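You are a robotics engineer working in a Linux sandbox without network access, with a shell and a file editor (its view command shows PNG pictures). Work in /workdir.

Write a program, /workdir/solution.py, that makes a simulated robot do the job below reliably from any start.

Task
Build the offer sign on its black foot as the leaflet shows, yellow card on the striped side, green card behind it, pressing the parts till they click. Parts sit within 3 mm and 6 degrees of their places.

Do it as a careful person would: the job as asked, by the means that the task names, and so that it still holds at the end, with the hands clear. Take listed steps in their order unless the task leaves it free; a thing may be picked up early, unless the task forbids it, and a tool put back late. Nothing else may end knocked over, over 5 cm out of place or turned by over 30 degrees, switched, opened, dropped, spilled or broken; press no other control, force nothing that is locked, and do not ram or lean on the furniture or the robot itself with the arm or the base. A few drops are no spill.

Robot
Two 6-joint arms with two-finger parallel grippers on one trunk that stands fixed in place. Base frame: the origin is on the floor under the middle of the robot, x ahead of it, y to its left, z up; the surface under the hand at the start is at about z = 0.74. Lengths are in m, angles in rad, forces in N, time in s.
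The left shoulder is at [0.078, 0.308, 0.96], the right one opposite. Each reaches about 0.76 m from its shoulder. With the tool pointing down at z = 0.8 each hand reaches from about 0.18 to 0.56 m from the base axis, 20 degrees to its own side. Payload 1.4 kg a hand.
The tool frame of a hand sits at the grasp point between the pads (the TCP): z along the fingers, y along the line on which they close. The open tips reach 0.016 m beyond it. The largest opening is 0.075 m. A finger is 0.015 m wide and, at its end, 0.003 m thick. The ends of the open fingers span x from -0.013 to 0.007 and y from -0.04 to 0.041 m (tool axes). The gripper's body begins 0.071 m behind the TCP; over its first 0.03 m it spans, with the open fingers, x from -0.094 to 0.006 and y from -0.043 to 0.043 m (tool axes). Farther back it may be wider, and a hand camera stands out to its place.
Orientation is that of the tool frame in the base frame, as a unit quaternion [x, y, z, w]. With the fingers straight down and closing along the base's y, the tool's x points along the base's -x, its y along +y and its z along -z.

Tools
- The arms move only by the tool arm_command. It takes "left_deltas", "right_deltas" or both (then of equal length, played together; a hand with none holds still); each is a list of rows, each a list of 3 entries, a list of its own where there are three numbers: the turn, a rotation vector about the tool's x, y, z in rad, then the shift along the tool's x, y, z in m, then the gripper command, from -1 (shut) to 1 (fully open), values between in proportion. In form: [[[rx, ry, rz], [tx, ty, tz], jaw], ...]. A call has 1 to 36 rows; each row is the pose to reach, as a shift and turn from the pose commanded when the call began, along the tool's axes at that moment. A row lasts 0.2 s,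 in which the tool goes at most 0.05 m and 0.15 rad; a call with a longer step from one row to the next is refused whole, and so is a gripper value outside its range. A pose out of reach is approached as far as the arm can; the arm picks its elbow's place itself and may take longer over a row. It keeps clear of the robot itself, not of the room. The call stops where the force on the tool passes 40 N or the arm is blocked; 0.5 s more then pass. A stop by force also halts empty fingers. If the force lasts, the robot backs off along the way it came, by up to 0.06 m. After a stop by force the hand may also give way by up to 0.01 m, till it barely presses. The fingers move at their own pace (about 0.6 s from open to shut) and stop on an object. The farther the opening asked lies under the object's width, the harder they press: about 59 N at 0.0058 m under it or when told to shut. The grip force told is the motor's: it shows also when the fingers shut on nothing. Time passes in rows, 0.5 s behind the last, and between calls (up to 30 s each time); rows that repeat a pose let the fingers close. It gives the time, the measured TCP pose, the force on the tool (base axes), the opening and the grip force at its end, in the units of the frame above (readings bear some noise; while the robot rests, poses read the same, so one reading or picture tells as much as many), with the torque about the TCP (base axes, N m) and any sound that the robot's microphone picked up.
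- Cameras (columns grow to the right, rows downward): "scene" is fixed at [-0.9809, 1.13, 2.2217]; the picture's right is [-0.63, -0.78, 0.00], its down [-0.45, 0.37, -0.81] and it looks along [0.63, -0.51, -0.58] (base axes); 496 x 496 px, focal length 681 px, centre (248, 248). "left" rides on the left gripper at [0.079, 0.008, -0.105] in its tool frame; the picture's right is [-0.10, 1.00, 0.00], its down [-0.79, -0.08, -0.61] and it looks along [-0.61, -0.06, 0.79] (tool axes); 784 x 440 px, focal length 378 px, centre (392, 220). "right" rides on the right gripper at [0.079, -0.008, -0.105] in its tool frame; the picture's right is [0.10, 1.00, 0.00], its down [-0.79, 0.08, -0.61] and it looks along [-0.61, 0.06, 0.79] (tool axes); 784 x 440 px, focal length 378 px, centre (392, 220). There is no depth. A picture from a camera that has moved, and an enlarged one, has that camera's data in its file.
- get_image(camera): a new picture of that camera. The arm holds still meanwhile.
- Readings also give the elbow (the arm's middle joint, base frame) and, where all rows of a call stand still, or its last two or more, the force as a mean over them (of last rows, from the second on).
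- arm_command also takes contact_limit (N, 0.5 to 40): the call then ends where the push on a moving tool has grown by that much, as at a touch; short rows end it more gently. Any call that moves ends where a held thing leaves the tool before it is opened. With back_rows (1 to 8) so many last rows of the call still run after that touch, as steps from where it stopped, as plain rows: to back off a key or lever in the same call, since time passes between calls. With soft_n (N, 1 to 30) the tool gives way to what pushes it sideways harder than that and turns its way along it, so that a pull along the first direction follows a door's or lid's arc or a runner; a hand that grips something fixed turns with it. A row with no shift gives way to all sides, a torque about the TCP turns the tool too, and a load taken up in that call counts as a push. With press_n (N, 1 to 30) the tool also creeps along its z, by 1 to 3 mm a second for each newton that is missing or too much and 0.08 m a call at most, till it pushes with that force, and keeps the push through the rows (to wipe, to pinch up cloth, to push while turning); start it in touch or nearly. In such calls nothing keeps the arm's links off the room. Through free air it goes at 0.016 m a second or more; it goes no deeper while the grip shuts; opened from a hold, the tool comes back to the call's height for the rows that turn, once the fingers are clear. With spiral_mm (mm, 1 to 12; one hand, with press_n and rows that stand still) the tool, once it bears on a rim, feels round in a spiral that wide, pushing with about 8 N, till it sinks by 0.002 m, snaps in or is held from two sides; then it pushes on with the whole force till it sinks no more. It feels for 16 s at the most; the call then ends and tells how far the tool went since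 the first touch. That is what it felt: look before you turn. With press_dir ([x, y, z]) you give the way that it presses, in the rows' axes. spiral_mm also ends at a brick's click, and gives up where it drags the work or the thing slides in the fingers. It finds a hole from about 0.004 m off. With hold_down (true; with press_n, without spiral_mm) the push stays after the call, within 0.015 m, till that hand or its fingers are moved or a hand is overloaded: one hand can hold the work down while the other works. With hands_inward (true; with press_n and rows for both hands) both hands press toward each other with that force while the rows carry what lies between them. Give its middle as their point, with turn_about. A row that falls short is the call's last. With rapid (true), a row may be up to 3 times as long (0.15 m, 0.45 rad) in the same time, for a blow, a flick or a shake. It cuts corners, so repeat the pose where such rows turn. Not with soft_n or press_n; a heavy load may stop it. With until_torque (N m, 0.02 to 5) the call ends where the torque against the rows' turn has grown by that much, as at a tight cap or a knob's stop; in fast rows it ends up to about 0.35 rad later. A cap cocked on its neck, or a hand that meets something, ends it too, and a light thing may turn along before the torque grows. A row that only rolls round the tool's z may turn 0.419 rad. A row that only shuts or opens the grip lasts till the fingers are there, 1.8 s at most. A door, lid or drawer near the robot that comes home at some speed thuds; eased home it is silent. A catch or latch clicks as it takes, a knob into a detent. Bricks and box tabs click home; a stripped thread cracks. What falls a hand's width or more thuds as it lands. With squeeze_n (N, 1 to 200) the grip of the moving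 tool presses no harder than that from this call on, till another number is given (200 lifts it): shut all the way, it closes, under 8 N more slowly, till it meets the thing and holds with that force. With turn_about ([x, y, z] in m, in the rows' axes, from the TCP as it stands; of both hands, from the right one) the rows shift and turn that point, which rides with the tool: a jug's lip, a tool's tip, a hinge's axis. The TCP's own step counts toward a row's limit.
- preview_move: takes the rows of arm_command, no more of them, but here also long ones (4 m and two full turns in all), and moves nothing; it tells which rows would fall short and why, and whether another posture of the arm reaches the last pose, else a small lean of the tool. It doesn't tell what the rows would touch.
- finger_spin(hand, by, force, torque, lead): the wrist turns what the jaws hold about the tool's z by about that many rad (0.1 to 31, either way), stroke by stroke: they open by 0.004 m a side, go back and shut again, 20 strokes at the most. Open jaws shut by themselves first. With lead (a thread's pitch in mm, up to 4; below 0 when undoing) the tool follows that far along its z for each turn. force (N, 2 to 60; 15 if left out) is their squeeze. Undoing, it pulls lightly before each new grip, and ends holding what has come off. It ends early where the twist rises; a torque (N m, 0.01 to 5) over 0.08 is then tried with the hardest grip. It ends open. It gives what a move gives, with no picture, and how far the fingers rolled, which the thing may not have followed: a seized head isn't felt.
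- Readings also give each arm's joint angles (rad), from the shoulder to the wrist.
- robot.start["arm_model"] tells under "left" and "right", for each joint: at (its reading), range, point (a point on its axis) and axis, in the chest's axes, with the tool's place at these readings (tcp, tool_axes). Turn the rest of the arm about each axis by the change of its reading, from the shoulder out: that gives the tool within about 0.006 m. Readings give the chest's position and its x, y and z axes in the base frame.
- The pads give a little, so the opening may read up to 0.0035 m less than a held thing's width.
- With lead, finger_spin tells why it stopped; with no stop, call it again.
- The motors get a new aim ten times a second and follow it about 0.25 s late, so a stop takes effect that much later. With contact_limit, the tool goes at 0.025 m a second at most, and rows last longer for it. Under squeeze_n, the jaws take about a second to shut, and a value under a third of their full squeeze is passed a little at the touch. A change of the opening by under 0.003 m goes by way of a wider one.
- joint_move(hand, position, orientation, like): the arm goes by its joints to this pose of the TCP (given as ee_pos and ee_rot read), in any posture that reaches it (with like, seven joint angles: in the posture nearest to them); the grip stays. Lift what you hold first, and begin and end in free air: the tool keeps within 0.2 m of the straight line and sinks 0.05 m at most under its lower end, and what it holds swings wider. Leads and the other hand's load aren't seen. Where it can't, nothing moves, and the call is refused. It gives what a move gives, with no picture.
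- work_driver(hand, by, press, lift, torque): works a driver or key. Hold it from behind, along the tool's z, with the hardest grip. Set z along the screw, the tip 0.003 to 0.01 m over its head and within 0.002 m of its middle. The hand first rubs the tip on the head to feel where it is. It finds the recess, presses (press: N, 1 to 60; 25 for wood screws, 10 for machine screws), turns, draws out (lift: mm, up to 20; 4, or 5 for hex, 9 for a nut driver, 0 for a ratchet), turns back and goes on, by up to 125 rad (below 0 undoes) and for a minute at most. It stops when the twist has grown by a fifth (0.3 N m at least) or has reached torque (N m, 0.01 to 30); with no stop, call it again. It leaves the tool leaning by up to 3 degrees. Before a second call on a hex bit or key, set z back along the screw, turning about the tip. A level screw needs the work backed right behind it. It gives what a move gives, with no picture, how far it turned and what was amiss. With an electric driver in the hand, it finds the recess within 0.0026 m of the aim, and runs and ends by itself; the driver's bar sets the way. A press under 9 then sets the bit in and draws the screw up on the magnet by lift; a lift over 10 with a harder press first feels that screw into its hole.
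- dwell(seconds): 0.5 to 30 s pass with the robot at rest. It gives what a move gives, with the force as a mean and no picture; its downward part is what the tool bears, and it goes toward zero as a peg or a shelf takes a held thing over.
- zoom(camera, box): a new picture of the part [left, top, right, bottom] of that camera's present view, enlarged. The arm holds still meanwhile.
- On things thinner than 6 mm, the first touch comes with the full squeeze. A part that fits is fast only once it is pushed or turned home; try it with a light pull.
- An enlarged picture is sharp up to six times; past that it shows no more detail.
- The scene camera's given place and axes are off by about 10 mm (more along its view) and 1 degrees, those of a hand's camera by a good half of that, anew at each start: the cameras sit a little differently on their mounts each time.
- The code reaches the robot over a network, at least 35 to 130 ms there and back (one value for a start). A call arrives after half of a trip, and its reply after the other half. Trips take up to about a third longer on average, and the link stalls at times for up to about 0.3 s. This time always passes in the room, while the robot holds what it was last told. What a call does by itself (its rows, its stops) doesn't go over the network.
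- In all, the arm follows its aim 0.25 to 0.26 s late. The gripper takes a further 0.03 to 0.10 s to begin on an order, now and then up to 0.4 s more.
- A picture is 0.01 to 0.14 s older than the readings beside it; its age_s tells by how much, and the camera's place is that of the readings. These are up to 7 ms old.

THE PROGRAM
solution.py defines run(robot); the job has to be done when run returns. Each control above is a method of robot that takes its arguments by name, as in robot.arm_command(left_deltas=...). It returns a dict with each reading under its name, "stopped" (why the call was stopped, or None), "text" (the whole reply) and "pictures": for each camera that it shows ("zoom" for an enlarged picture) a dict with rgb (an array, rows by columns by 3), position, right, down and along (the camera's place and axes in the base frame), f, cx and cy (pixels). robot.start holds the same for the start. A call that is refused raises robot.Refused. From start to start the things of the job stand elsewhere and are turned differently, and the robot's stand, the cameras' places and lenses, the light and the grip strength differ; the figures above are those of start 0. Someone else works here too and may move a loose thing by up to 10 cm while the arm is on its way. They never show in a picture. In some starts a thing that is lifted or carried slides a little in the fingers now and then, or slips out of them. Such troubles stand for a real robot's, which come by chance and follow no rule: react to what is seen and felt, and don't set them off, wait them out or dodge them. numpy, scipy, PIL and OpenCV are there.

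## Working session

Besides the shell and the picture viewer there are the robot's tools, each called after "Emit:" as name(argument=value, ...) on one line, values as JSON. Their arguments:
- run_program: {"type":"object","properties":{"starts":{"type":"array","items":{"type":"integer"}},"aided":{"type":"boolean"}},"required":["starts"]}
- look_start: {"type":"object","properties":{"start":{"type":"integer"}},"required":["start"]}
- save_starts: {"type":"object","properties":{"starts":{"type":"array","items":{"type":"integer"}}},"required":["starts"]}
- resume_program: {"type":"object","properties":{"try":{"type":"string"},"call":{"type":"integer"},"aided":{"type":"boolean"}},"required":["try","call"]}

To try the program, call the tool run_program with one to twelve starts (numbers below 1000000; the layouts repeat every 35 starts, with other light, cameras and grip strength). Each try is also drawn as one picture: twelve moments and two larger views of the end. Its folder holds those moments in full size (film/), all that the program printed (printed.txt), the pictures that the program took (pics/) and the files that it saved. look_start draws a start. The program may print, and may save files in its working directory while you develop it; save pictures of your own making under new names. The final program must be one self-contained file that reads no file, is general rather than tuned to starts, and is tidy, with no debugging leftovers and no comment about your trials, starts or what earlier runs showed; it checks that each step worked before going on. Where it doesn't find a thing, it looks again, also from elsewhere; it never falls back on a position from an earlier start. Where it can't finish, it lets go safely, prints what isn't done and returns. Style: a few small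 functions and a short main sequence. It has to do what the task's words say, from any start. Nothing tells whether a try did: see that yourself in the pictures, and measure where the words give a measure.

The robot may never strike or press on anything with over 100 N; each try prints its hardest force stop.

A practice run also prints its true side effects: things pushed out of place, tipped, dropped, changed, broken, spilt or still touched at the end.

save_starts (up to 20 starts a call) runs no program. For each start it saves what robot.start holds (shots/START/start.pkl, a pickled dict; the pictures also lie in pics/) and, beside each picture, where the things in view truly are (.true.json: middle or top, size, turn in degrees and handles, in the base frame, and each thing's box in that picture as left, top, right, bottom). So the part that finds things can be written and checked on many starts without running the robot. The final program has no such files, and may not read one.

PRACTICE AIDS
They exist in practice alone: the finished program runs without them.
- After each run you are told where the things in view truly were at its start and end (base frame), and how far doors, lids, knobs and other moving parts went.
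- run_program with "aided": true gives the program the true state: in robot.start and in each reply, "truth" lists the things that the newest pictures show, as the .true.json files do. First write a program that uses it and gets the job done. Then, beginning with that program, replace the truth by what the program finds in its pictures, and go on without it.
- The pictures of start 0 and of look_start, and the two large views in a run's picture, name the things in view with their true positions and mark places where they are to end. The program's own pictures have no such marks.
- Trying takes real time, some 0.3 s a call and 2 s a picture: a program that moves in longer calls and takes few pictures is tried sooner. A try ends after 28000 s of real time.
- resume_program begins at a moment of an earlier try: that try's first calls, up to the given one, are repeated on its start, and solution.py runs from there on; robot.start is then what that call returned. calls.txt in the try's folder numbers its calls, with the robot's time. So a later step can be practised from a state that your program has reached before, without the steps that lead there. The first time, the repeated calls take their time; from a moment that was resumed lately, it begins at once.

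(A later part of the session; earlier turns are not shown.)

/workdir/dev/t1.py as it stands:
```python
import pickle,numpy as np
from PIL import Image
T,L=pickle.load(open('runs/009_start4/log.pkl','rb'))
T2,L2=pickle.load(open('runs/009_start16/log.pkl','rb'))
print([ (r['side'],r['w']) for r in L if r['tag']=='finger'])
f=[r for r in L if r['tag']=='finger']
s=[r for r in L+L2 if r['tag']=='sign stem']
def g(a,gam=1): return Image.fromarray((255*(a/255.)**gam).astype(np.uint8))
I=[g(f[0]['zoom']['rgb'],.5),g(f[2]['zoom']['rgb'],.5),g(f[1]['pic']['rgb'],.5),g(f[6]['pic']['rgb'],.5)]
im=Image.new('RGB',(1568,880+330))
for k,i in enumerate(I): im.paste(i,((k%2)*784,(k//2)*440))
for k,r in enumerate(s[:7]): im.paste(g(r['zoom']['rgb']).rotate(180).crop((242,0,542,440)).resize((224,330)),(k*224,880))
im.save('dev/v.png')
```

```bash
cd /workdir && cat src/c_parts.py src/e_world.py src/g_find.py
```

```text
# ---------------------------------------------------------------- the parts, the robot and the room

def frame_solids():
    solids = [block(0, 16.3, 11.8, 9.1), block(16.3, 23.8, 59.6, 9)]
    for s in (-1, 1):
        solids += [block(23.8, 98.3, 3.15, 9, s * 56.45), [circle(z, r, s * 56.3) for z, r in ((98.3, 2.3), (103, 2.3), (105.4, 1.5))]]
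        solids += [[ring(z, 2.8, (9 - y) / 2, s * 50.5, k * (9 + y) / 2) for z, y in ((23.8, 5.4), (93.4, 5.4), (97.4, 7.8))] for k in (-1, 1)]
        solids += [[ring(z, 2.8, y, s * 50.5) for z, y in ((23.8, 2.3), (93.4, 2.3), (97.4, 1.2))]]
    return solids


def star_solids():
    rim = [(r * np.sin(k * 15 * DEG), 36 + r * np.cos(k * 15 * DEG)) for k, r in enumerate([27, 21] * 12)]
    return [block(0, 13.5, 12, 8)] + [plate([(0, 36), rim[k - 1], rim[k], rim[k + 1]], 2) for k in range(0, 24, 2)]


def finger_solids(s, off=0.0):
    rings = ((16, 6.1, -3.7, 0.4, 3.1), (13, 6.2, -7.5, 0.1, 3.7), (-11.5, 6.5, -29.5, 1.1, 7.9), (-40, 6.9, -49.6, 1.7, 19.5),
             (-54, 7, -62, 1.7, 25), (-54.5, 7, -94, 1.7, 25), (-71, 7, -94, 1.7, 25))
    rings = [[(x, s * (off + y), z) for x, y in ((back, inner), (front, inner), (front, outer), (back, outer))] for z, front, back, inner, outer in rings]
    return list(zip(rings, rings[1:]))


CARD_BAND = 52.4
CARD = [block(0, 73, 52.2, 1)], [[(-s * 52.2, s, CARD_BAND), (s * 52.2, s, CARD_BAND), (s * 52.2, s, CARD_BAND - 0.6)] for s in (-1, 1)]
SHAPES = {
    'foot': Shape([block(0, 12, 60, 40), block(12, 34, 15, 15)], [loop(ring(34, 8.35, 8.35))[::-1], loop(ring(12.3, 40, 4, 0, -32.1))],
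                  tint=(-1, -1, -1), bevels=[3, 0.4]),
    'stem': Shape([[ring(0, 7.6, 7.6), ring(2.4, 8, 8), ring(75, 8, 8)], [ring(75, 5.5, 5.5), ring(85.7, 5.5, 5.5), ring(88, 4.4, 4.4)]], bevels=[0.4] * 2),
    'arrow': Shape([block(0, 22, 13, 13), plate([(13, 0), (45, 0), (65.8, 10.8), (65.8, 11.2), (45, 22), (13, 22)], 2)],
                   [loop(ring(22, 8.56, 8.56))[::-1]], tint=(1, -1, 0), bevels=[0.4] * 2),
    'frame': Shape(frame_solids(), tint=(-1, -1, -1), bevels=[0.4] * 2 + [0.5, 0, 0.3, 0.3, 0.3] * 2, smooth=(3, 8)),
    'green card': Shape(*CARD, tint=(-1, 1, 0), bevels=[0.1], light=(1, 0, 1)),
    'yellow card': Shape(*CARD, tint=(-1, 2, -1), bevels=[0.1], light=(1, 0, 1)),
    'rail': Shape([block(0, 11.5, 62.7, 9), [ring(11.5, 3.5, 3.5), ring(18, 3.5, 3.5), ring(20.3, 2.75, 2.75)]],
                  [loop(circle(11.5, 2.87, x))[::-1] for x in (-56.3, 56.3)], tint=(0, 0, 1), bevels=[0.3] * 2, inner=[1]),
    'star': Shape(star_solids(), tint=(1, 0, -1), bevels=[0.4] + [0.2] * 12),
    'block': Shape([block(0, 23.5, 65.2, 80.2)], bevels=[0.3]),
    'fingers': Shape(finger_solids(-1, 37.5) + finger_solids(1, 37.5), tint=(-1, -1, -1), smooth=range(12),
                     trusted=lambda points, along: (points[:, 2] > -36) & ((abs(along[:, 2]) > 0.2) | (points[:, 2] > 15.5))),
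}
STRIPE = Shape([block(12, 12.3, 40, 4, 0, -32.1)])
FINGERS = {s: Shape(finger_solids(s)) for s in (-1, 1)}
PALM = Shape([block(-108, -59, 51, 45, -44), block(-200, -108, 30, 30, -44)], step=1)
CAMERA = Shape([block(-140, -99, 21, 25, 93), block(-129, -115, 45, 14, 30)], step=1)
LINKS = {2: Shape([block(-30, 285, 45, 42, -15)], step=2), 3: Shape([block(-50, 35, 36, 36), block(-104, -28, 34, 31, 59)], step=1.5)}
TRUNK = Shape([block(792, 858, 164, 450), block(858, 1500, 45, 45, -35)] + [block(858, 1000, 52, 52, 60, y) for y in (-300, 300)], step=4)
TABLE_TOP = Shape([block(640, 740, 800, 1200, 600)], step=200)
LEAFLET = Shape([[ring(740, 100, 600, 100), ring(1010, 100, 600, 180)]], step=200)


class Grips:
    """Tool poses in a part's frame, from (point in mm, closing axis, width in mm, cost), at these tilts about the closing axis."""

    def __init__(self, places, tilts, short=0):
        axes = {'x': (0, 0, np.pi / 2), 'y': (0, 0, 0), 'z': (np.pi / 2, 0, 0), 'x+y': (0, 0, -np.pi / 4), 'x-y': (0, 0, np.pi / 4)}
        rows = [(drawn_back(pose(np.array(point) * MM, axes[axis]) @ pointing((0, 0, 0), flip, tilt * DEG), short * MM), width * MM, cost)
                for point, axis, width, cost in places for flip in (0, np.pi) for tilt in tilts]
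        self.poses, self.widths, self.costs = (np.array(column) for column in zip(*rows))

    def __add__(self, other):
        both = copy.copy(self)
        vars(both).update({key: np.concatenate([column, vars(other)[key]]) for key, column in vars(self).items()})
        return both


class Part:
    """How a part is held and where it goes; lengths in mm, in the part's own frame.

    grips: for setting it; pinches: for picking it up however it lies; mate, seat: the part that takes it, and where;
    turns: its symmetry; entry: how far over the seat it begins to fit tightly; clear: how far over it it is free;
    span: how far from its middle it fits; play: how exactly it is aimed; short: how far over the seat it is let go.
    """

    def __init__(self, grips, pinches, mate=None, seat=(0, 0, 0), turns=1, entry=0, clear=0, span=8, play=0.8, short=0, snaps=True):
        self.grips, self.pinches = Grips(grips, range(-30, 76, 5)), Grips(pinches or grips, range(0, 360, 10), 8)
        self.mate, self.seat, self.snaps = mate, pose(np.array(seat) * MM), snaps
        self.turns = np.array([yawed(k * 2 * np.pi / turns) for k in range(turns)])
        self.entry, self.clear, self.span, self.play, self.short = np.array([entry, max(entry, clear), span, play, short]) * MM


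def mirrored(*places):
    return [((s * x, y, z), *rest) for (x, y, z), *rest in places for s in (-1, 1)]


CARD_GRIPS = [((0, 0, 78), 'y', 2, 0)] + mirrored(((20, 0, 78), 'y', 2, 1))
CARD_PINCHES = [((0, 0, 7), 'y', 2, 0)] + mirrored(*[((45, 0, z), 'y', 2, z / 60) for z in (8, 36, 65)], *[((x, 0, 36.5), 'z', 73, 5) for x in (14, 38)])
PARTS = {
    'foot': Part([((0, 0, 32), axis, 30, 0) for axis in 'xy'], None),
    'stem': Part([((0, 0, 56), axis, 16, 0) for axis in 'xy'], [((0, 0, z), axis, 16, z / 20) for z in (12, 24, 66) for axis in 'xy'],
                 'foot', (0, 0, 16), turns=4, entry=18),
    'arrow': Part([((0, 0, 20), 'y', 26, 0), ((0, 0, 26), 'y', 26, 3), ((28, 0, 20), 'y', 4, 4), ((0, 0, 20), 'x+y', 36, 5), ((0, 0, 20), 'x-y', 36, 5)],
                  [((37, 0, 11), 'z', 22, 0), ((44, 0, 11), 'y', 4, 0), ((0, 0, 11), 'y', 26, 3)],
                  'stem', (0, 0, 18), entry=57, clear=70, play=0.45, snaps=False),
    'frame': Part([((0, 0, 29), 'y', 18, 0)] + mirrored(((6, 0, 29), 'y', 18, 0.8), ((54, 0, 88), 'y', 18, 7), ((53.6, 0, 80), 'x', 12, 6)),
                  [((0, 0, 8), 'x', 23.6, 1)] + mirrored(((53.6, 0, 45), 'x', 12, 0), ((53.6, 0, 80), 'x', 12, 1), ((54, 0, 45), 'y', 18, 0), ((33, 0, 20), 'z', 7.5, 1)),
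                  'stem', (0, 0, 75), turns=2, entry=13, span=5.5),
    'green card': Part(CARD_GRIPS, CARD_PINCHES, 'frame', (0, 3.85, 23.8), turns=2, entry=74, clear=82, span=30, snaps=False),
    'yellow card': Part(CARD_GRIPS, CARD_PINCHES, 'frame', (0, -3.85, 23.8), turns=2, entry=74, clear=82, span=30, short=13, snaps=False),
    'rail': Part([((0, 0, 18.2), 'y', 18, 0)] + mirrored(((42, 0, 19), 'y', 18, 9)), mirrored(((42, 0, 5.75), 'y', 18, 0), ((42, 0, 5.75), 'z', 11.5, 0)),
                 'frame', (0, 0, 98.3), turns=2, entry=7.2, span=40),
    'star': Part([((0, 0, 20), 'y', 16, 0), ((0, 0, 38), 'y', 4, 4), ((0, 0, 52), 'y', 4, 6), ((0, 0, 40), 'x', 54, 8)],
                 [((0, 0, 6), 'x', 24, 0), ((0, 0, 6), 'y', 16, 1), ((0, 0, 36), 'x', 54, 2), ((0, 0, 52), 'y', 4, 1)],
                 'rail', (0, 0, 11.5), turns=2, entry=8.8, span=3.5),
}
STEPS = list(PARTS)[1:]
SQUAT = ('arrow', 'rail')
ON_BLOCK = {'green card': ((0, -0.0585, 0.006), spread(1, 0.7, 0.5, 2.5, 0.5, 1)), 'yellow card': ((0, -0.0135, 0.006), spread(1, 0.7, 0.5, 2.5, 0.5, 1)),
            'frame': ((0, 0.05, 0.0235), spread(0.7, 0.7, 0.5, 0.7, 0.7, 2))}


# ---------------------------------------------------------------- what is known

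PLAY = np.array([0.06, 0.05, 0.06, 0.12, 0.15, 0.22]) * DEG
BACKLASH = 0.13 * DEG
SAG = np.array([0, 0.04, 0.07, 0.55, 0.45, 0]) * DEG
ARM_DOUBT = np.r_[np.array([0.8, 0.8, 0.9, 3, 2.5, 3]) * DEG, PLAY, np.array([0.01, 0.05, 0.15, 0.25, 0.3, 0.01]) * DEG, 0.009, 0.006, 0.003]


class World:
    """A Kalman filter over each arm's errors (joint offsets, play, sag, stand) and the poses of things.

    Each thing rests on a base: the table (None), a hand or another thing.
    """

    def __init__(self):
        sizes = {side: len(ARM_DOUBT) for side in SIDES} | {name: 6 for name in [side + ' camera' for side in SIDES] + list(SHAPES)}
        self.slot = {name: slice(end - size, end) for (name, size), end in zip(sizes.items(), np.cumsum(list(sizes.values())))}
        self.cov = np.diag(np.r_[ARM_DOUBT, ARM_DOUBT, np.zeros(6 * len(sizes) - 12)] ** 2)
        self.error = {side: np.r_[np.zeros(12), SAG, np.zeros(3)] for side in SIDES}
        self.joints, self.swing, self.width, self.base, self.local = {}, {}, {}, {}, {}

    def read(self, side, q, width):
        self.joints[side], self.width[side] = q, width
        self.drag(side, q[0], BACKLASH)

    def drag(self, side, angle, slack):
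        """The arm swings after its first motor only once the slack between them is used up."""
        self.swing[side] = np.clip(self.swing.get(side, angle), angle - slack, angle + slack)

    def stir(self, side, path):
        """A move along this path of joint angles shakes up the joints' play; back at the same place it is much as it was."""
        kept = 0.7 * np.exp(-abs(np.array(path) - self.joints[side]).max(0) / 0.03)
        play = np.arange(6) + 6 + self.slot[side].start
        self.cov[play] *= kept[:, None]
        self.cov[:, play] *= kept
        self.cov[play, play] += (1 - kept ** 2) * PLAY ** 2
        self.error[side][6:12] *= np.exp(-abs(path[-1] - self.joints[side]).max() / 0.08)
        for q in path:
            self.drag(side, q[0], BACKLASH + 0.5 * DEG)

    def true_links(self, side, q):
        offset, play, sag, stand = np.split(self.error[side], [6, 12, 18])
        lag = np.r_[self.swing[side] - self.joints[side][0], np.zeros(5)]
        return pose(stand) @ links(side, q + lag + offset + play + sag * gravity_torques(links(side, q)))

    def joints_for(self, side, T):
        """The joint readings at which the tool truly is at T; for many poses at once, only roughly."""
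        offset, play, sag, stand = np.split(self.error[side], [6, 12, 18])
        q = solve_arm(side, pose(-stand) @ T) - offset - play
        q[..., 0] += np.clip(self.joints[side][0] - self.swing[side] + 2 * (q[..., 0] - self.swing[side]), -BACKLASH, BACKLASH)
        if q.ndim > 1:
            return q - sag * (0, 8, 5, 0.8, 0, 0)
        return q - sag * gravity_torques(links(side, q - sag * gravity_torques(links(side, q))))

    def where(self, name):
        if name in SIDES:
            return self.true_links(name, self.joints[name])[-1]
        return np.eye(4) if name is None else self.where(self.base[name]) @ self.local[name]

    def slope(self, name):
        """How the thing moves, as a twist in the base frame, with each number of the state."""
        if name is None:
            return np.zeros((6, len(self.cov)))
        slope = self.slope(self.base.get(name))
        if name in SIDES:
            frames = self.true_links(name, self.joints[name])
            twists = joint_twists(frames)
            slope[:, self.slot[name]] = np.c_[twists, twists, twists * gravity_torques(frames), np.eye(6, 3)]
        else:
            slope[:, self.slot[name]] = adjoint(self.where(name))
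        return slope

    def between(self, viewer, name):
        """The thing's pose in the viewer's frame, its covariance and its slope, both in the thing's own frame."""
        T = self.where(name)
        slope = adjoint(inv(T)) @ (self.slope(name) - self.slope(viewer))
        return inv(self.where(viewer)) @ T, slope @ self.cov @ slope.T + np.diag((0.3 * FIT_FLOOR) ** 2), slope

    def put(self, name, base, local, doubt):
        self.base[name], self.local[name] = base, local
        self.cov[self.slot[name]] = self.cov[:, self.slot[name]] = 0
        self.loosen(name, doubt)

    def loosen(self, name, doubt):
        """Adds doubt along the base's axes: about the grasp point in a hand, else about the thing's own origin."""
        local = self.local[name]
        A = adjoint(inv(local) if self.base[name] in SIDES else inv(local) @ pose(local[:3, 3])) * doubt
        self.cov[self.slot[name], self.slot[name]] += A @ A.T

    def forget(self, name):
        self.base.pop(name, None)

    def learn(self, camera, name, fit):
        """Takes in a fit of the thing in that camera's picture."""
        _, doubt, slope = self.between(camera, name)
        gain = self.cov @ slope.T @ np.linalg.inv(doubt)
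        for _ in range(3):
            step = gain @ to_twist(inv(self.where(name)) @ self.where(camera) @ fit.T)
            for side in SIDES:
                self.error[side] += step[self.slot[side]]
            for thing in self.base:
                self.local[thing] = self.local[thing] @ from_twist(step[self.slot[thing]])
        self.cov -= gain @ (doubt - fit.doubt) @ gain.T
        self.cov = (self.cov + self.cov.T) / 2

    def stack(self, name):
        """The thing and all that it rests on, the lowest first."""
        return self.stack(self.base.get(name)) + [name] if name in SHAPES else []

    def carrier(self, name):
        """The hand that holds the thing, or None."""
        return self.base.get(self.stack(name)[0]) if name in SHAPES else name

    def scene(self, *without):
        return {name: self.where(name) for name in SHAPES if self.stack(name)[0] in self.base and name not in without}

    def arm(self, side, q=None, width=None, as_read=False):
        """The placed shapes of an arm, the two fingers and the palm first."""
        frames = (links if as_read else self.true_links)(side, self.joints[side] if q is None else q)
        T, width = frames[-1], self.width[side] if width is None else width
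        return ([(FINGERS[s], T @ pose((0, s * width / 2, 0))) for s in FINGERS] + [(PALM, T), (CAMERA, T)]
                + [(shape, frames[k]) for k, shape in LINKS.items()])


def placed(scene):
    return [(SHAPES[name], T) for name, T in scene.items()]


# ---------------------------------------------------------------- finding things

# Bounds on log(red/green), log(green/blue) and log(green), all against the table's.
COLOURS = {'yellow': ((-0.3, 0.5, -0.4), (0.08, 9, 9)), 'white': ((-0.33, -0.4, 0.03), (-0.1, -0.13, 9)), 'red': ((0.5, -0.5, -9), (9, 0.2, 9)),
           'orange': ((0.22, 0.3, -9), (9, 9, 9)), 'green': ((-9, -0.02, -0.8), (-0.35, 9, 9)), 'black': ((-0.6, -0.7, -9), (-0.05, -0.1, -0.55)),
           'table': ((-0.12, -0.15, -0.8), (0.12, 0.2, 0.35))}
HUES = dict(zip(PARTS, ('black', 'white', 'red', 'black', 'green', 'yellow', 'white', 'orange')))
# By which patch a thing is spotted: its colour, its middle (mm) and its usual area as seen (square mm).
BEACONS = {'foot': ('yellow', (0, -32, 12), 450), 'arrow': ('red', (18, 0, 12), 1000), 'star': ('orange', (0, 0, 30), 1100),
           'block': ('green', (0, -58, 42), 1500), 'rail': ('white', (0, 0, 10), 2000), 'stem': ('white', (0, 0, 83), 200)}
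# Where the hands look from: x, y to the hand's own side, z, yaw inward and tilt.
LOOKOUTS = ((0.27, 0.14, 1.04, 10, 12), (0.23, 0.15, 1.0, 12, -3), (0.31, 0.14, 1.09, 8, 24), (0.3, 0.33, 1.05, 30, 15),
            (0.38, 0.13, 1.03, -5, 15), (0.3, 0.3, 1.03, -10, 8), (0.42, 0.28, 1.03, 50, 15), (0.25, 0.3, 1.0, 30, -3))
ON_TABLE = spread(1, 1, 0.3, 0.1, 0.1, 1)
STANDING = spread(12, 12, 0.3, 0.1, 0.1, 10)
FALLEN = spread(6, 6, 8, 6, 6, 6)


def colour_masks(picture):
    level = np.log(picture.rgb + 4)
    hue = np.dstack([level[..., 0] - level[..., 1], level[..., 1] - level[..., 2], level[..., 1]])
    brown = hue[((hue[..., :2] > (0.06, 0.1)) & (hue[..., :2] < (0.45, 0.6))).all(2) & (hue[..., 2] > 3.5)]
    if len(brown) > 500:
        hue -= np.median(brown[brown[:, 2] > np.percentile(brown[:, 2], 75) - 0.35], 0)
    return {name: ((hue > low) & (hue < high)).all(2) for name, (low, high) in COLOURS.items()}


def patches(rig, picture, masks, name):
    """Where patches of the thing's colour and size lie, likeliest first."""
    colour, middle, usual = BEACONS[name]
    camera, known = rig.world.where(picture.side + ' camera'), placed(rig.world.scene(name))
    mask = cv2.morphologyEx(masks[colour].astype(np.uint8), cv2.MORPH_CLOSE, np.ones((3, 3)))
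    _, _, stats, centres = cv2.connectedComponentsWithStats(mask)
    found = []
    for count, ray in zip(stats[1:, 4], picture.rays(centres[1:]) @ camera[:3, :3].T):
        depth = (TABLE + middle[2] * MM - camera[2, 3]) / min(ray[2], -0.01)
        place, odd = camera[:3, 3] + depth * ray, abs(np.log(count * (depth / picture.f / MM) ** 2 / usual))
        if odd < 1.7 and 0.14 < place[0] < 0.8 and abs(place[1]) < 0.5 and not hidden(place[None], camera[:3, 3], known, 1 * MM)[0]:
            found.append((odd, place))
    return [place for _, place in sorted(found, key=lambda item: item[0])[:8]]


def ground_points(camera, picture, pixels, height=0.0):
    """Where the rays through these pixels come down to this height over the table."""
    rays = picture.rays(pixels) @ camera[:3, :3].T
    return camera[:3, 3] + rays * (TABLE + height - camera[2, 3]) / np.minimum(rays[..., 2:], -0.01)


def strays(rig, picture, masks, name, near):
    """The pixels of the largest patches of the part's colour near that place that belong to no known thing."""
    world, square = rig.world, np.ones((3, 3))
    camera, bare = world.where(picture.side + ' camera'), masks['table'].astype(np.uint8)
    top = cv2.fillConvexPoly(np.zeros_like(bare), cv2.convexHull(np.argwhere(cv2.erode(bare, square, iterations=4))[:, ::-1].astype(np.int32)), 1)
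    y, x = np.nonzero(cv2.dilate(top, square, iterations=12) & masks[HUES[name]])
    points = ground_points(camera, picture, np.c_[x, y])
    known = placed(world.scene('block', *['foot'] * (name != 'frame'))) + world.arm(picture.side)[:3] + world.arm(OTHER[picture.side]) + rig.room[2:]
    known += [(STRIPE, T) for thing, T in world.scene().items() if thing == 'foot']
    keep = norm(points[:, :2] - near[:2]) < 0.35
    keep[keep] = ~hidden(points[keep], camera[:3, 3], known, 3 * MM)
    mask = np.zeros_like(bare)
    mask[y[keep], x[keep]] = 1
    mask = cv2.morphologyEx(mask, cv2.MORPH_OPEN, square[:2, :2])
    count, labels = cv2.connectedComponents(cv2.dilate(mask, square, iterations=3))
    found = [np.argwhere((labels == k) & (mask > 0))[:, ::-1] for k in range(1, count)]
    return sorted([patch for patch in found if len(patch) > 80], key=lambda patch: norm(ground_points(camera, picture, patch.mean(0))[:2] - near[:2]) - 0.003 * len(patch) ** 0.5)[:3]


def lying_poses(rig, picture, masks, name, patch):
    """Poses, found by a random search, in which the part would rest on something and cover the patch but no bare table."""
    shape, random, camera = SHAPES[name], np.random.default_rng(0), rig.world.where(picture.side + ' camera')
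    dots = np.vstack([shape.corners[ConvexHull(shape.corners).vertices], random.choice(shape.dots, 50)]) - shape.centre
    ways = np.array([(np.cos(a), np.sin(a)) for a in np.arange(24) * 15 * DEG]).T
    extents = random.choice(patch, 60) @ ways
    inland = cv2.distanceTransform(cv2.erode(masks['table'].astype(np.uint8), np.ones((2, 2))), cv2.DIST_L2, 3)
    outside = np.ones(inland.shape, np.uint8)
    outside[patch[:, 1], patch[:, 0]] = 0
    offshore, coloured = cv2.distanceTransform(outside, cv2.DIST_L2, 3), dots[:, 2] + shape.centre[2] < (CARD_BAND * MM if 'card' in name else 1)
    props = placed({thing: T for thing, T in rig.world.scene().items() if thing in ('foot', 'block')})

    def judge(guesses):
        turned = dots @ Rotation.from_quat(guesses[:, :4]).as_matrix().transpose(0, 2, 1)
        lift = guesses[:, 6].clip(0, 0.025)
        height = lift - turned[..., 2].min(1)
        middles = ground_points(camera, picture, guesses[:, 4:6], height[:, None])
        points = turned + middles[:, None]
        afloat = np.min([lift] + [prop.distance(apply(inv(T), points.reshape(-1, 3))).reshape(len(lift), -1).min(1) for prop, T in props], 0)
        at = picture.pixels(apply(inv(camera), points)).clip(0, picture.size - 1)
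        x, y = np.round(at).astype(int).transpose(2, 0, 1)
        spilt = inland[y, x].clip(0, 15).mean(1) + offshore[y, x][:, coloured].clip(0, 8).mean(1)
        left_out = (extents - (at @ ways).max(1)[:, None]).max(2)
        return spilt + 2 * left_out.clip(0, 15).mean(1) + 4 * height + 100 * abs(afloat), middles
    guesses = np.c_[unit(random.normal(size=(1500, 4))), random.normal(patch.mean(0), 10, (1500, 2)), random.normal(0, 0.015, 1500)]
    costs = judge(guesses)[0]
    for step in np.geomspace(1, 0.08, 70):
        trials = guesses + step * random.normal(size=guesses.shape) * (0.12, 0.12, 0.12, 0.12, 8, 8, 0.005)
        trial_costs = judge(trials)[0]
        guesses, costs = np.where((trial_costs < costs)[:, None], trials, guesses), np.minimum(costs, trial_costs)
        best = np.argsort(costs)[:max(150, int(0.95 * len(costs)))]
        guesses, costs = guesses[best], costs[best]
    poses = []
    for guess, middle in zip(guesses, judge(guesses)[1]):
        T = pose(middle, Rotation.from_quat(guess[:4]).as_rotvec()) @ pose(-shape.centre)
        if len(poses) < 40 and all(gap(T @ turn, other)[1] > 8 * DEG for other in poses for turn in PARTS[name].turns):
            poses.append(T)
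    return poses


def likely_poses(rig, picture, masks, name):
    """Groups of poses at which to look for the thing, each with its slack."""
    world, last, groups = rig.world, rig.last_seen.get(name), []
    if name in BEACONS:
        yaws = np.arange(0, 360 / (len(PARTS[name].turns) if name in PARTS else 1), 15) * DEG
        groups += [([yawed(yaw, place) @ pose(-np.array(BEACONS[name][1]) * MM) for yaw in yaws], STANDING) for place in patches(rig, picture, masks, name)]
    if name not in STEPS and last is not None:
        steps = np.arange(-2, 3)
        groups.append(([pose((0.045 * x, 0.045 * y, 0)) @ last @ yawed(15 * DEG * turn) for x, y, turn in itertools.product(steps, steps, steps)], STANDING))
    if name in STEPS and last is not None:
        groups += [(lying_poses(rig, picture, masks, name, patch), FALLEN) for patch in strays(rig, picture, masks, name, last[:3, 3])]
        homes = [(PARTS[name].mate, PARTS[name].seat)] + [('block', pose(place)) for thing, (place, _) in ON_BLOCK.items() if thing == name]
        groups += [([world.where(base) @ local], FALLEN / 2) for base, local in homes if base in world.scene()]
    return groups


def has_hue(wide, masks, name, fit):
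    """Whether the wide picture shows the thing's colour along the inside of this fit's outline."""
    outline = fit.outline
    x, y = np.round(wide.pixels(outline.picture.rays(outline.pixels)) - 2 * outline.normals).astype(int).clip(0, wide.size - 1).T
    log('    hue', name, round(fit.quality, 2), round(fit.share, 2), name in HUES and round(masks[HUES[name]][y, x].mean(), 2))  #D
    return name not in HUES or masks[HUES[name]][y, x].mean() > 0.15


def arrow_upside_down(fit):
    """The arrow's shape is the same either way up, but only its front bears a label."""
    facing = unit(inv(fit.T)[:3, 3])[1]
    x, z = np.mgrid[22:42, 8:15]
    green = fit.outline.picture.colours(fit.outline.picture.pixels(apply(fit.T, np.dstack([x, 0 * x, z]) * MM)))[..., 1]
    log('  label', round(facing, 2), round(np.log(green + 10).std(), 2), round(fit.share, 2))  #D
    return fit.share > 0.9 and abs(facing) > 0.3 and (np.log(green + 10).std() > 0.2) == (facing > 0)


def recognise(rig, picture, name, starts, slack, fitting):
    """The fitting fit of the thing near any of these poses that most edges speak for, and the pose that it began from."""
    world, camera, ranked, fits = rig.world, picture.side + ' camera', [], []
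    screens = rig.screens(picture.side, name)
    for T in starts:
        world.put(name, None, T, slack)
        seen, doubt, _ = world.between(camera, name)
        outline = Outline(picture, SHAPES[name], seen, screens)
        if outline.count > 20 and outline.share > 0.5:
            ranked.append((guesses(picture, outline, seen, doubt, most=3)[0][0], T))
    for _, T in sorted(ranked, key=lambda item: -item[0])[:5 if slack is STANDING else 12]:
        world.put(name, None, T, slack)
        fits.append((rig.fit(picture, name), T))
    world.forget(name)
    return max([(fit, T) for fit, T in fits if fit and fit.share > 0.6 and fitting(fit)], key=lambda item: (item[0].score - 0.4) * item[0].outline.count, default=(None, None))


def spot(rig, picture, masks, name):
    """Tries the thing's likely poses in the picture, and the best of them again in enlarged ones."""
    world, side, shape, tried, checked = rig.world, picture.side, SHAPES[name], [], []
    fitting = functools.partial(has_hue, picture, masks, name)
    for starts, slack in likely_poses(rig, picture, masks, name):
        fit, T = recognise(rig, picture, name, starts, slack, fitting)
        log('  patch', name, len(starts), starts[0][:3, 3].round(3), fit and (round(fit.quality, 2), round(fit.share, 2)))  #D
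        if fit and fit.quality > GOOD_FIT - 0.05:
            tried.append((fit.score, [start for start in starts if slack is FALLEN or gap(start, T)[0] < 0.08], slack, world.where(side + ' camera') @ fit.T))
    for _, starts, slack, T in sorted(tried, key=lambda item: -item[0])[:3]:
        close = rig.shoot(side, apply(T, (shape.corners - shape.centre) * 1.3 + shape.centre))
        fit, _ = recognise(rig, close, name, starts + [T], slack, fitting)
        log('  close', name, len(starts), fit and (round(fit.quality, 2), round(fit.share, 2)))  #D
        if fit and fit.quality > GOOD_FIT + 0.06:
            checked.append((fit.quality + 0.03 * (slack is STANDING), fit, slack))
            if name not in rig.last_seen or fit.quality > 0.72:
                break
    if checked:
        _, fit, slack = max(checked, key=lambda item: item[0])
        T = world.where(side + ' camera') @ fit.T
        if slack is STANDING:
            T = yawed(np.arctan2(T[1, 0], T[0, 0]), (*T[:2, 3], TABLE))
        if name == 'arrow' and name in rig.last_seen and arrow_upside_down(fit):
            T = T @ pose(2 * shape.centre * UP, (np.pi, 0, 0))
        world.put(name, None, T, 2 * slack)
        if not rig.measure([fit.outline.picture], name):
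            world.forget(name)


def find(rig, names):
    """Looks from one lookout after the other, with each hand at least once, until these things are found."""
    world = rig.world
    for name in names:
        rig.lose(name)
    for x, y, z, yaw, tilt in LOOKOUTS:
        for side, s in (('right', -1), ('left', 1)):
            lookout = solve_arm(side, pointing((x, s * y, z), -s * yaw * DEG, tilt * DEG))
            if clearance(world.arm(side, lookout), placed(world.scene()) + rig.obstacles()) < 0.015:
                continue
            if clearance(world.arm(side, lookout), world.arm(OTHER[side]), 0.05) < 0.04:
                rig.travel(OTHER[side], HOME[OTHER[side]])
            rig.travel(side, lookout)
            picture = rig.shoot(side)
            masks = colour_masks(picture)
            rig.views.append((picture, masks['table'], world.joints[side]))
            for name in BEACONS:
                if name in world.scene() and (fit := rig.fit(picture, name)) and fit.share > 0.7:
                    rig.measure([picture], name)
            for name in names:
                if name not in world.base:
                    spot(rig, picture, masks, name)
        if len(rig.views) >= 4 and all(name in world.base for name in names):
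            return
    raise Trouble('could not find the ' + ' and the '.join(name for name in names if name not in world.base))


def open_table(rig, points):
    """Which of these points were seen to be bare table, or lie behind a known thing."""
    world, bare = rig.world, np.zeros(len(points), bool)
    for picture, mask, q in rig.views:
        camera = world.true_links(picture.side, q)[-1] @ world.local[picture.side + ' camera']
        at = picture.pixels(apply(inv(camera), points))
        x, y = np.round(at).astype(int).clip(0, picture.size - 1).T
        bare |= picture.inside(at) & (mask[y, x] | hidden(points, camera[:3, 3], placed(world.scene()), 4 * MM))
    return bare
```

```bash
cd /workdir && cat src/d_see.py && cat dev/at.py dev/flip.py dev/lg.sh; cat /tmp/t1.py
```

```text
# ---------------------------------------------------------------- edges in pictures

GAMMA = 1.9
FIT_FLOOR = spread(0.1, 0.1, 0.1, 0.12, 0.12, 0.12)


def camera_pose(data):
    T = pose(data['position'])
    T[:3, :3] = Rotation.from_matrix(np.array([data['right'], data['down'], data['along']]).T).as_matrix()
    return T


class Picture:
    def __init__(self, side, data):
        self.side, self.f, self.middle = side, data['f'], np.array([data['cx'], data['cy']]) - 0.5
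        self.rgb = cv2.GaussianBlur(np.asarray(data['rgb'], np.float32) ** GAMMA, (0, 0), 0.9) ** (1 / GAMMA)
        self.size = np.array(self.rgb.shape[1::-1])
        self.grains = {}

    def pixels(self, points):
        return points[..., :2] / np.maximum(points[..., 2:], 1e-3) * self.f + self.middle

    def rays(self, pixels):
        xy = (np.asarray(pixels, float) - self.middle) / self.f
        return np.concatenate([xy, np.ones(xy.shape[:-1] + (1,))], -1)

    def inside(self, pixels, border=0):
        return ((pixels > border) & (pixels < self.size - 1 - border)).all(-1)

    def colours(self, pixels):
        pixels = pixels.astype(np.float32)
        return cv2.remap(self.rgb, pixels[..., 0], pixels[..., 1], cv2.INTER_LINEAR, borderMode=cv2.BORDER_REPLICATE)

    def grain(self, shrink):
        """Per pixel of the shrunk picture, the doubled direction of its edge, as long as the edge is clear."""
        if shrink not in self.grains:
            small = cv2.resize(self.rgb, None, fx=1 / shrink, fy=1 / shrink, interpolation=cv2.INTER_AREA)
            dx, dy = (cv2.Sobel(small, -1, *d) / 4 / np.sqrt(small.mean(2, keepdims=True) + 15) for d in ((1, 0), (0, 1)))
            xx, yy, xy = (dx * dx).sum(2), (dy * dy).sum(2), (dx * dy).sum(2)
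            self.grains[shrink] = cv2.GaussianBlur(np.dstack([xx - yy, 2 * xy]) / (xx + yy + 1.0)[..., None], (0, 0), 0.8)
        return self.grains[shrink]

    def shifts(self, pixels, normals, reach, shrink):
        """The shifts, up to reach, that lay these edge points best on the picture's edges, with their scores."""
        grain, r = self.grain(shrink), int(np.ceil(reach / shrink))
        at = np.round((pixels + 0.5) / shrink - 0.5).astype(int).clip(0, np.array(grain.shape[1::-1]) - 1)
        low, high = at.min(0), at.max(0) + 1
        pattern = np.zeros((high[1] - low[1], high[0] - low[0], 2), np.float32)
        np.add.at(pattern, tuple((at - low).T[::-1]), np.c_[normals[:, 0] ** 2 - normals[:, 1] ** 2, 2 * normals.prod(1)] / len(at))
        field = np.pad(grain, ((r, r), (r, r), (0, 0)))[low[1]:high[1] + 2 * r, low[0]:high[0] + 2 * r]
        score = cv2.matchTemplate(np.ascontiguousarray(field), pattern, cv2.TM_CCORR)
        y, x = np.nonzero(score == cv2.dilate(score, np.ones((3, 3))))
        return [(np.array([x[k] - r, y[k] - r]) * float(shrink), score[y[k], x[k]]) for k in np.argsort(-score[y, x])[:4]]


class Outline:
    """The edge points of a shape that a picture should show. T and the things that may hide it are in the camera's frame."""

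    def __init__(self, picture, shape, T, others, spacing=5.0):
        self.picture = picture
        eye, seen = inv(T)[:3, 3], apply(T, shape.points)
        sight = unit(eye - shape.points)
        face1, face2 = np.sum(shape.n1 * sight, 1), np.sum(shape.n2 * sight, 1)
        rim, sharp = np.minimum(face1, face2) < 0, np.sum(shape.n1 * shape.n2, 1) < 0.8
        at = picture.pixels(seen)
        stride = norm(picture.pixels(apply(T, shape.points + shape.along * shape.step)) - at)
        keep = (np.maximum(face1, face2) > 0) & (rim | shape.mark | (sharp & ~shape.smooth)) & (seen[:, 2] > 0.03)
        k = np.flatnonzero(keep)[np.diff(np.cumsum(stride[keep]) // spacing, prepend=0) > 0]
        k = k[~shape.hides(shape.points[k] + 0.4 * MM * sight[k], eye, -0.02 * MM)]
        whole = len(k)
        k = k[picture.inside(at[k], 4)]
        for bodies, grow in others:
            k = k[~hidden(seen[k], np.zeros(3), bodies, grow)]
        self.count, self.share = len(k), len(k) / max(whole, 1)
        rim, mark, along, n1, n2, bevel = rim[k, None], shape.mark[k, None], shape.along[k], shape.n1[k], shape.n2[k], shape.bevel[k, None]
        corner = (n1 + n2) / (1.01 + np.sum(n1 * n2, 1, keepdims=True))
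        lit = ((abs(n1) - abs(n2)) @ shape.light)[:, None]
        outward = np.where(rim, corner, np.where(mark, np.cross(along, n1), lit * (n2 - n1)))
        across = unit(np.cross(along, sight[k]))
        across *= np.where(np.sum(across * outward, 1, keepdims=True) < 0, -1, 1)
        self.tint = np.where(rim, shape.tint * ~shape.inner[k, None], (mark | (abs(lit) > 0.5)) * np.ones(3))
        self.points = shape.points[k] + bevel * (np.where(rim, across, unit(corner)) - corner)
        self.pixels = picture.pixels(apply(T, self.points))
        square = unit(picture.pixels(apply(T, self.points + along * 0.1 * MM)) - self.pixels)[:, ::-1] * (1, -1)
        self.normals = square * np.sign(np.sum(square * (picture.pixels(apply(T, self.points + across * 0.1 * MM)) - self.pixels), 1))[:, None]
        scale = picture.f / seen[k, 2]
        self.blur = np.hypot(0.5, scale * (0.12 * MM + (bevel * np.where(rim, 0.15, 0.7))[:, 0]))
        self.worth = np.maximum(spacing, stride[k]) / scale / (12 * MM)

    def motion(self, T):
        """How the points move in the picture with a twist of the shape."""
        seen = apply(T, self.points)
        pull = np.concatenate([np.broadcast_to(np.eye(2), (len(seen), 2, 2)), -seen[:, :2, None] / seen[:, 2:, None]], 2)
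        pull = pull * (self.picture.f / seen[:, 2:, None]) @ T[:3, :3]
        return np.concatenate([pull, np.cross(self.points[:, None], pull)], 2)

    def search(self, reach):
        """The strongest steps of colour across each point: where they lie and how clear they are."""
        offsets = np.arange(-reach - 2, reach + 3)
        line = self.pixels[:, None] + self.normals[:, None] * offsets[:, None]
        sideways = (self.normals[:, ::-1] * (1, -1))[:, None]
        profile = sum(self.picture.colours(line + sideways * s) for s in (-2, 0, 2)) / 3
        linear = profile ** GAMMA
        slope = norm(linear[:, 2:] - linear[:, :-2])
        contrast = norm(profile[:, 2:] - profile[:, :-2]) / np.sqrt(profile[:, 1:-1].mean(2) + 15)
        tinted = np.einsum('nkc,nc->nk', np.log(profile + 10), self.tint)
        fitting = np.where(tinted[:, :-4] - tinted[:, 4:] < -0.01, 0.15, 1.0)
        low, mid, high = slope[:, :-2], slope[:, 1:-1], slope[:, 2:]
        peaks = contrast[:, 1:-1] * ((mid >= low) & (mid > high) & self.picture.inside(line[:, 2:-2], 1))
        best = np.argsort(-peaks * fitting, axis=1)[:, :5]
        low, mid, high, peaks, fitting = (np.take_along_axis(v, best, 1) for v in (low, mid, high, peaks, fitting))
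        self.steps = offsets[2:-2][best] + np.clip(0.5 * (low - high) / np.minimum(low - 2 * mid + high, -1e-6), -0.5, 0.5)
        self.clear = fitting * peaks ** 2 / (peaks ** 2 + 0.7 ** 2) * (peaks > 0.25)
        self.clear *= np.minimum(1, 0.15 + peaks / ((peaks * fitting).max(1, keepdims=True) + 1e-6)) ** 0.5

    def misfit(self, T, width):
        """For the shape at T: each point's miss in pixels, and how well an edge backs it."""
        miss = self.steps - np.sum((self.picture.pixels(apply(T, self.points)) - self.pixels) * self.normals, 1)[:, None]
        odds = self.clear * np.exp(-0.5 * miss ** 2 / (width ** 2 + self.blur ** 2)[:, None])
        total = odds.sum(1)
        return (odds * miss).sum(1) / (total + 1e-9), total / (total + 0.25)


class Fit:
    """A shape's pose in a picture, refined from a guess. expected and doubt are its pose and covariance beforehand."""

    def __init__(self, picture, shape, others, expected, doubt, guess, widths):
        self.T, prior = guess, np.linalg.inv(doubt)
        self.quality = self.score = self.share = self.surprise = 0.0
        for width in widths:
            outline = self.outline = Outline(picture, shape, self.T, others, 4.0 + width)
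            if outline.count < 12:
                return
            outline.search(int(3 * width + 5))
            pull = np.einsum('nk,nkj->nj', outline.normals, outline.motion(self.T))
            for _ in range(4):
                miss, backing = outline.misfit(self.T, width)
                weight = backing * outline.worth / (outline.blur ** 2 + 0.25 * (width - widths[-1]) ** 2)
                self.knowledge, off = pull.T @ (pull * weight[:, None]), to_twist(inv(expected) @ self.T)
                self.T = self.T @ from_twist(np.linalg.solve(self.knowledge + prior, pull.T @ (weight * miss) - prior @ off))
        self.quality, self.share, self.surprise = backing.mean(), outline.share, off @ prior @ off
        self.score = backing.sum() / (outline.count + 10) - 0.003 * self.surprise


def guesses(picture, outline, T, doubt, most=40):
    """Poses at which the outline lies well on the picture's edges, best first, with their scores and coarseness in pixels."""
    root = np.linalg.cholesky(doubt)
    motion = outline.motion(T) @ root
    slide = motion.mean(0)
    back = slide.T @ np.linalg.inv(slide @ slide.T + 0.25 * np.eye(2))
    free = np.eye(6) - back @ slide
    _, sizes, modes = np.linalg.svd(np.einsum('nk,nkj->nj', outline.normals, motion @ free) / np.sqrt(outline.count), full_matrices=False)
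    for shrink in (2, 3, 4, 6, 8):
        counts = np.minimum(np.round(2.5 * sizes[:3] / (1.3 * shrink)), 6).astype(int)
        if np.prod(2 * counts + 1) <= most:
            break
    reach, found = min(3.5 * norm(slide).max() + 3, 220), []
    for steps in itertools.product(*[np.arange(-n, n + 1) * 2.5 / (n + 0.5) for n in counts]):
        z = free @ (np.array(steps) @ modes[:3])
        pixels = picture.pixels(apply(T @ from_twist(root @ z), outline.points))
        for shift, score in picture.shifts(pixels, outline.normals, reach, shrink):
            found.append((score - 0.004 * np.sum((z + back @ shift) ** 2), root @ (z + back @ shift), pixels + shift))
    chosen = []
    for item in sorted(found, key=lambda item: -item[0]):
        if len(chosen) < 5 and all(np.mean(norm(item[2] - other[2])) > 2 * shrink for other in chosen):
            chosen.append(item)
    return [(score, T @ from_twist(twist), shrink) for score, twist, _ in chosen]


def locate(picture, shape, T, doubt, others):
    """The best fit of a shape that is expected at T, or None where the picture would not show it.

    What rival fits of nearly the same merit dispute is left in doubt.
    """
    outline = Outline(picture, shape, T, others)
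    if outline.count < 20:
        return None
    starts = [(T, 2)] + [(guess, shrink) for _, guess, shrink in guesses(picture, outline, T, doubt)]
    fits = [Fit(picture, shape, others, T, doubt, guess, (1.5 * shrink, 0.6 * shrink + 0.6, 1.0)) for guess, shrink in starts]
    first = max(fits, key=lambda fit: fit.score)
    best = Fit(picture, shape, others, T, doubt, first.T, (1.2, 0.8))
    if best.quality:
        rivals = [(np.exp((fit.score - first.score) / 0.02), to_twist(inv(first.T) @ fit.T)) for fit in fits if fit.score > first.score - 0.1]
        floor = np.diag(FIT_FLOOR ** 2) + sum(odds * np.outer(d, d) for odds, d in rivals) / sum(odds for odds, _ in rivals)
        prior, trust = np.linalg.inv(doubt), np.linalg.inv(np.eye(6) + best.knowledge @ floor)
        best.doubt = np.linalg.inv(prior + trust @ best.knowledge)
        best.T = T @ from_twist(best.doubt @ trust @ (prior + best.knowledge) @ to_twist(inv(T) @ best.T))
    return best


"""at.py run call: pickles the rig's state at that call to /tmp/rig_<run>_<call>.pkl; load(run, call) gives (module dict, rig) on the current build"""
import sys,os,pickle,subprocess,numpy as np
def load(run,call):
    G={'KEEP':1,'__name__':'x'};exec(compile(open('/workdir/solution.py').read(),'solution.py','exec'),G)
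    f=f'/tmp/rig_{run}_{call}.pkl'
    if not os.path.exists(f):subprocess.run(['python3','/workdir/dev/at.py',run,str(call)])
    st=pickle.load(open(f,'rb'));rig=G['Rig'].__new__(G['Rig']);rig.world=G['World']();vars(rig.world).update(st.pop('world'))
    rig.room=[(G['TABLE_TOP'],np.eye(4)),(G['TRUNK'],np.eye(4)),(G['LEAFLET'],st.pop('leaflet'))]
    views=st.pop('views');rig.views=[]
    for p,m,q in views:
        P=G['Picture'].__new__(G['Picture']);vars(P).update(p);rig.views.append((P,m,q))
    rig.tried=[G['Grasp'](*t) for t in st.pop('tried')];h=st.pop('holding');rig.holding=h and G['Grasp'](*h);vars(rig).update(st)
    rig.world.swing={s:q[0] for s,q in rig.world.joints.items()}
    return G,rig
if __name__=='__main__':
    run,call=sys.argv[1:3];sys.argv=['x','/workdir/runs/'+run,call]
    exec(open('/workdir/dev/replay.py').read().split("open('/tmp/replay.txt'")[0])
    r=G['RIG']
    pickle.dump(dict(world=vars(r.world),aim=r.aim,jaw=r.jaw,axial=r.axial,catches=r.catches,leaflet=r.room[2][1],last_seen=r.last_seen,tried=[tuple(g) for g in r.tried],holding=r.holding and tuple(r.holding),
      views=[(vars(p),m,q) for p,m,q in r.views]),open(f'/tmp/rig_{run}_{call}.pkl','wb'))
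"""flip.py run name from to: evidence for a part's two ways up in each picture"""
import sys
run,NAME,lo,hi=sys.argv[1:5];sys.argv=['x','/workdir/runs/'+run,hi]
src=open('/workdir/dev/replay.py').read().split("open('/tmp/replay.txt'")[0]
hook='''
old=G['show']
def show(rig,picture,name,fit):
    c=len(G['CALLS'])
    if name!=NAME or c<int(lo) or fit.quality<.45: return
    pose=G['pose'];shape=G['SHAPES'][name];o=[]
    for T in (fit.T,fit.T@pose((0,0,{'rail':.0115,'stem':.088}[name]),(np.pi,0,0))):
        ol=G['Outline'](picture,shape,T,rig.screens(picture.side,name));ol.search(6);b=ol.misfit(T,1.0)[1]
        peg=ol.points[:,2]>{'rail':.0125,'stem':.074}[name]
        o.append(f'{peg.sum():3d} {b[peg].mean() if peg.any() else 0:.2f} {(b[peg]-.4).sum():5.1f} all {(b-.4).sum():5.1f}')
    print(c,picture.side[0],f'q{fit.quality:.2f}',' | '.join(o))
G['show']=show
'''
exec(src.replace("try:G['run']",hook+"try:G['run']"))
# lg.sh run from to [pattern]
awk -F'[][]' -v a=$2 -v b=$3 '$2>=a && $2<=b' runs/$1/log.txt | grep -E "${4:-.}" | cut -c1-${W:-200}
import sys,time;sys.path.insert(0,'/workdir/dev')
from at import *
for run,call,name in (('047_start128',50,'arrow'),('048_start163',51,'arrow'),('048_start118',48,'arrow')):
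    G,rig=load(run,call);globals().update({k:v for k,v in G.items() if k not in('run','call','name')});w=rig.world;T=w.where(name);print(name,T[:3,3],T[:3,0])
    print({s:c.min() for s,c in grip_costs(rig,w.scene(),name).items()})
    t=time.time();g=best_grasp(rig,name);print(g.cost,g.side,time.time()-t);t=time.time();plan_shift(rig,name,seat_of(w,name));print(time.time()-t,*LINES,sep='\n')
```

```bash
cd /workdir && cp -r src dev/old/src_c9 && grep -nE "STEP|TROUBLE|SET|NOTE|path" runs/050_start56/log.txt | cut -c1-150 | sed -n 1,70p; cat dev/replay.py; cat dev/tail.py; cat dev/build.py
```

```text
3:[0]   path right 1 1 0
173:[8]   path left 1 1 0
197:[11]   path right 1 1 0
201:[13]   path left 1 1 0
217:[17] STEP foot 4.6 right [0.    0.    0.032] 40
218:[17]   path left 1 1 0
219:[19]   path right 1 1 0
230:[30]   path right 5 3 0
236:[40] STEP stem 1.3 right [0.    0.    0.056] 20
237:[41]   path right 3 3 0
250:[55]   path right 2 3 0
251:[56]   path left 1 1 0
274:[73] SET stem 1
275:[73] STEP arrow 4.2 left [0.   0.   0.02] 5
276:[73]   path right 2 3 0
277:[75]   path left 1 1 0
289:[87]   path left 4 3 0
290:[89]   path right 161 None 6.4
291:[89] TROUBLE arrow no free way for the right arm
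293:[92]   path left 1 1 0
294:[93]   path right 1 1 0
301:[95]   path left 1 1 0
323:[98]   path right 1 1 0
324:[99]   path left 1 1 0
325:[100]   path left 1 1 0
326:[101]   path right 161 None 6.4
327:[101] TROUBLE arrow no free way for the right arm
329:[104]   path left 1 1 0
330:[105]   path right 1 1 0
335:[107]   path left 1 1 0
357:[110]   path right 1 1 0
358:[111]   path left 1 1 0
359:[112]   path left 1 1 0
360:[113]   path right 161 None 6.4
361:[113] TROUBLE arrow no free way for the right arm
363:[116]   path left 1 1 0
364:[117]   path right 1 1 0
370:[119]   path left 1 1 0
393:[122]   path right 1 1 0
394:[123]   path left 1 1 0
395:[124]   path left 1 1 0
396:[125]   path right 161 None 6.4
397:[125] TROUBLE arrow no free way for the right arm
399:[128]   path left 1 1 0
400:[129]   path right 1 1 0
405:[131]   path left 1 1 0
427:[134]   path right 1 1 0
428:[135]   path left 1 1 0
429:[136]   path left 1 1 0
430:[137]   path right 161 None 6.4
431:[137] TROUBLE arrow no free way for the right arm
433:[140]   path left 1 1 0
434:[141]   path right 1 1 0
443:[144]   path left 1 1 0
450:[146]   path right 1 1 0
451:[147]   path left 1 1 0
452:[148]   path left 1 1 0
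453:[149]   path right 161 None 6.4
454:[149] TROUBLE arrow no free way for the right arm
456:[152]   path left 1 1 0
457:[153]   path right 1 1 0
463:[155]   path left 1 1 0
486:[158]   path right 1 1 0
487:[159]   path left 1 1 0
488:[160]   path left 1 1 0
489:[161]   path right 161 None 6.4
490:[161] TROUBLE arrow no free way for the right arm
491:[163]   path left 3 3 0
492:[168]   path left 1 1 0
"""replay.py run [call ...]: replays a run's replies through its own solution.py (or NEW=1: the current one) and draws the fits at these calls"""
import sys,os,pickle,glob,numpy as np,cv2
from PIL import Image
run_dir=sys.argv[1];G={'KEEP':1,'__name__':'x'}
exec(compile(open('/workdir/solution.py' if os.environ.get('NEW') else run_dir+'/solution.py').read(),'solution.py','exec'),G)
start,calls=pickle.load(open(run_dir+'/calls.pkl','rb'));want=[int(a) for a in sys.argv[2:]]
files=iter([f for f in sorted(glob.glob(run_dir+'/pics/*.png'),key=lambda f:int(os.path.basename(f).split('_')[0])) if not os.path.basename(f).startswith('000')])
class End(BaseException):pass
class R:
    Refused=KeyError
    def __init__(s):s.start=start;s.k=0
    def __getattr__(s,name):
        def call(**k):
            if s.k>=len(calls) or (want and s.k>=max(want)):raise End
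            n,a,r=calls[s.k];s.k+=1
            if (n=='arm_command')!=(name=='arm_command'):print('diverged at',s.k,n,name);raise End
            r=dict(r);r['pictures']={c:dict(p,rgb=np.array(Image.open(next(files)).convert('RGB'))) for c,p in r['pictures'].items()}
            if n!=name: r['pictures']={'zoom' if name=='zoom' else k['camera']:list(r['pictures'].values())[0]}
            return r
        return call
class Keep(G['Rig']):
    def __init__(s,r):G['RIG']=s;super().__init__(r)
G['Rig']=Keep
try:G['run'](R())
except End:pass
open('/tmp/replay.txt','w').write('\n'.join(G['LINES'])+'\n')
I=[]
for c in want:
    S=[s for s in G['SHOWN'] if s[0]==c]
    if not S:continue
    im=(255*(S[0][1].rgb/255)**.7).astype(np.uint8).copy()
    for _,_,n,px,q in S:
        for p in px:cv2.circle(im,tuple(np.round(p*16).astype(int)),10,(0,255,255) if q>.52 else (255,0,255),-1,cv2.LINE_AA,4)
    im=np.ascontiguousarray(im[::-1,::-1]);cv2.putText(im,f'{c} '+' '.join(f'{s[2][:5]} {s[4]:.2f}' for s in S),(4,14),0,.45,(255,255,0));I.append(im)
if I:
    I+=[I[0]*0]*(len(I)%2);Image.fromarray(np.vstack([np.hstack(I[k:k+2]) for k in range(0,len(I),2)])).save('/workdir/dev/v.png')


# ---- development only
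import pickle, time, traceback
np.set_printoptions(precision=3, suppress=True, linewidth=200)
CALLS, LINES, LAST, SHOWN = [], [], {}, []
def log(*a):
    LINES.append(f'[{len(CALLS)}] ' + ' '.join(str(x) for x in a))
def show(rig, picture, name, fit):
    log('    fit', picture.side[0], f'f{picture.f:.0f}', name, fit and f'q{fit.quality:.2f} sh{fit.share:.2f} n{fit.outline.count} su{fit.surprise:.0f} e{rig.world.joints[picture.side][2]:.2f}')
    if 'KEEP' in globals() and fit: SHOWN.append((len(CALLS), picture, name, fit.outline.pixels, fit.quality))
class Tap:
    def __init__(s, robot):
        s.r, s.start, s.Refused = robot, robot.start, robot.Refused
    def __getattr__(s, name):
        def call(**k):
            r = getattr(s.r, name)(**k)
            LAST.update(r)
            CALLS.append((name, k, {a: ({c: {x: y for x, y in p.items() if x != 'rgb'} for c, p in b.items()} if a == 'pictures' else b) for a, b in r.items()}))
            extra = [l for l in r['text'].split('\n') if not l.startswith(('time_s', 'left_', 'right_', 'chest', 'left joints', 'right joints'))]
            if name == 'arm_command' and (extra or r['stopped']): log('TEXT', r['stopped'], extra)
            return r
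        return call
real_run = run
def run(robot):
    t0 = time.process_time()
    try:
        real_run(Tap(robot))
    except Exception:
        log(traceback.format_exc()); print('CRASH', traceback.format_exc()[-300:])
    log('cpu', round(time.process_time() - t0))
    if 'KEEP' not in globals():
        open('log.txt', 'w').write('\n'.join(LINES) + '\n')
        pickle.dump((robot.start, CALLS), open('calls.pkl', 'wb'))
import glob,sys
s=''.join(open(f).read() for f in sorted(glob.glob('/workdir/src/[a-y]_*.py')))
if 'final' in sys.argv: s=''.join(l for l in s.splitlines(True) if not l.rstrip().endswith('#D'))
else: s+=open('/workdir/dev/tail.py').read()
open('/workdir/solution.py','w').write(s);compile(s,'s','exec');print(s.count('\n'),'lines')
```

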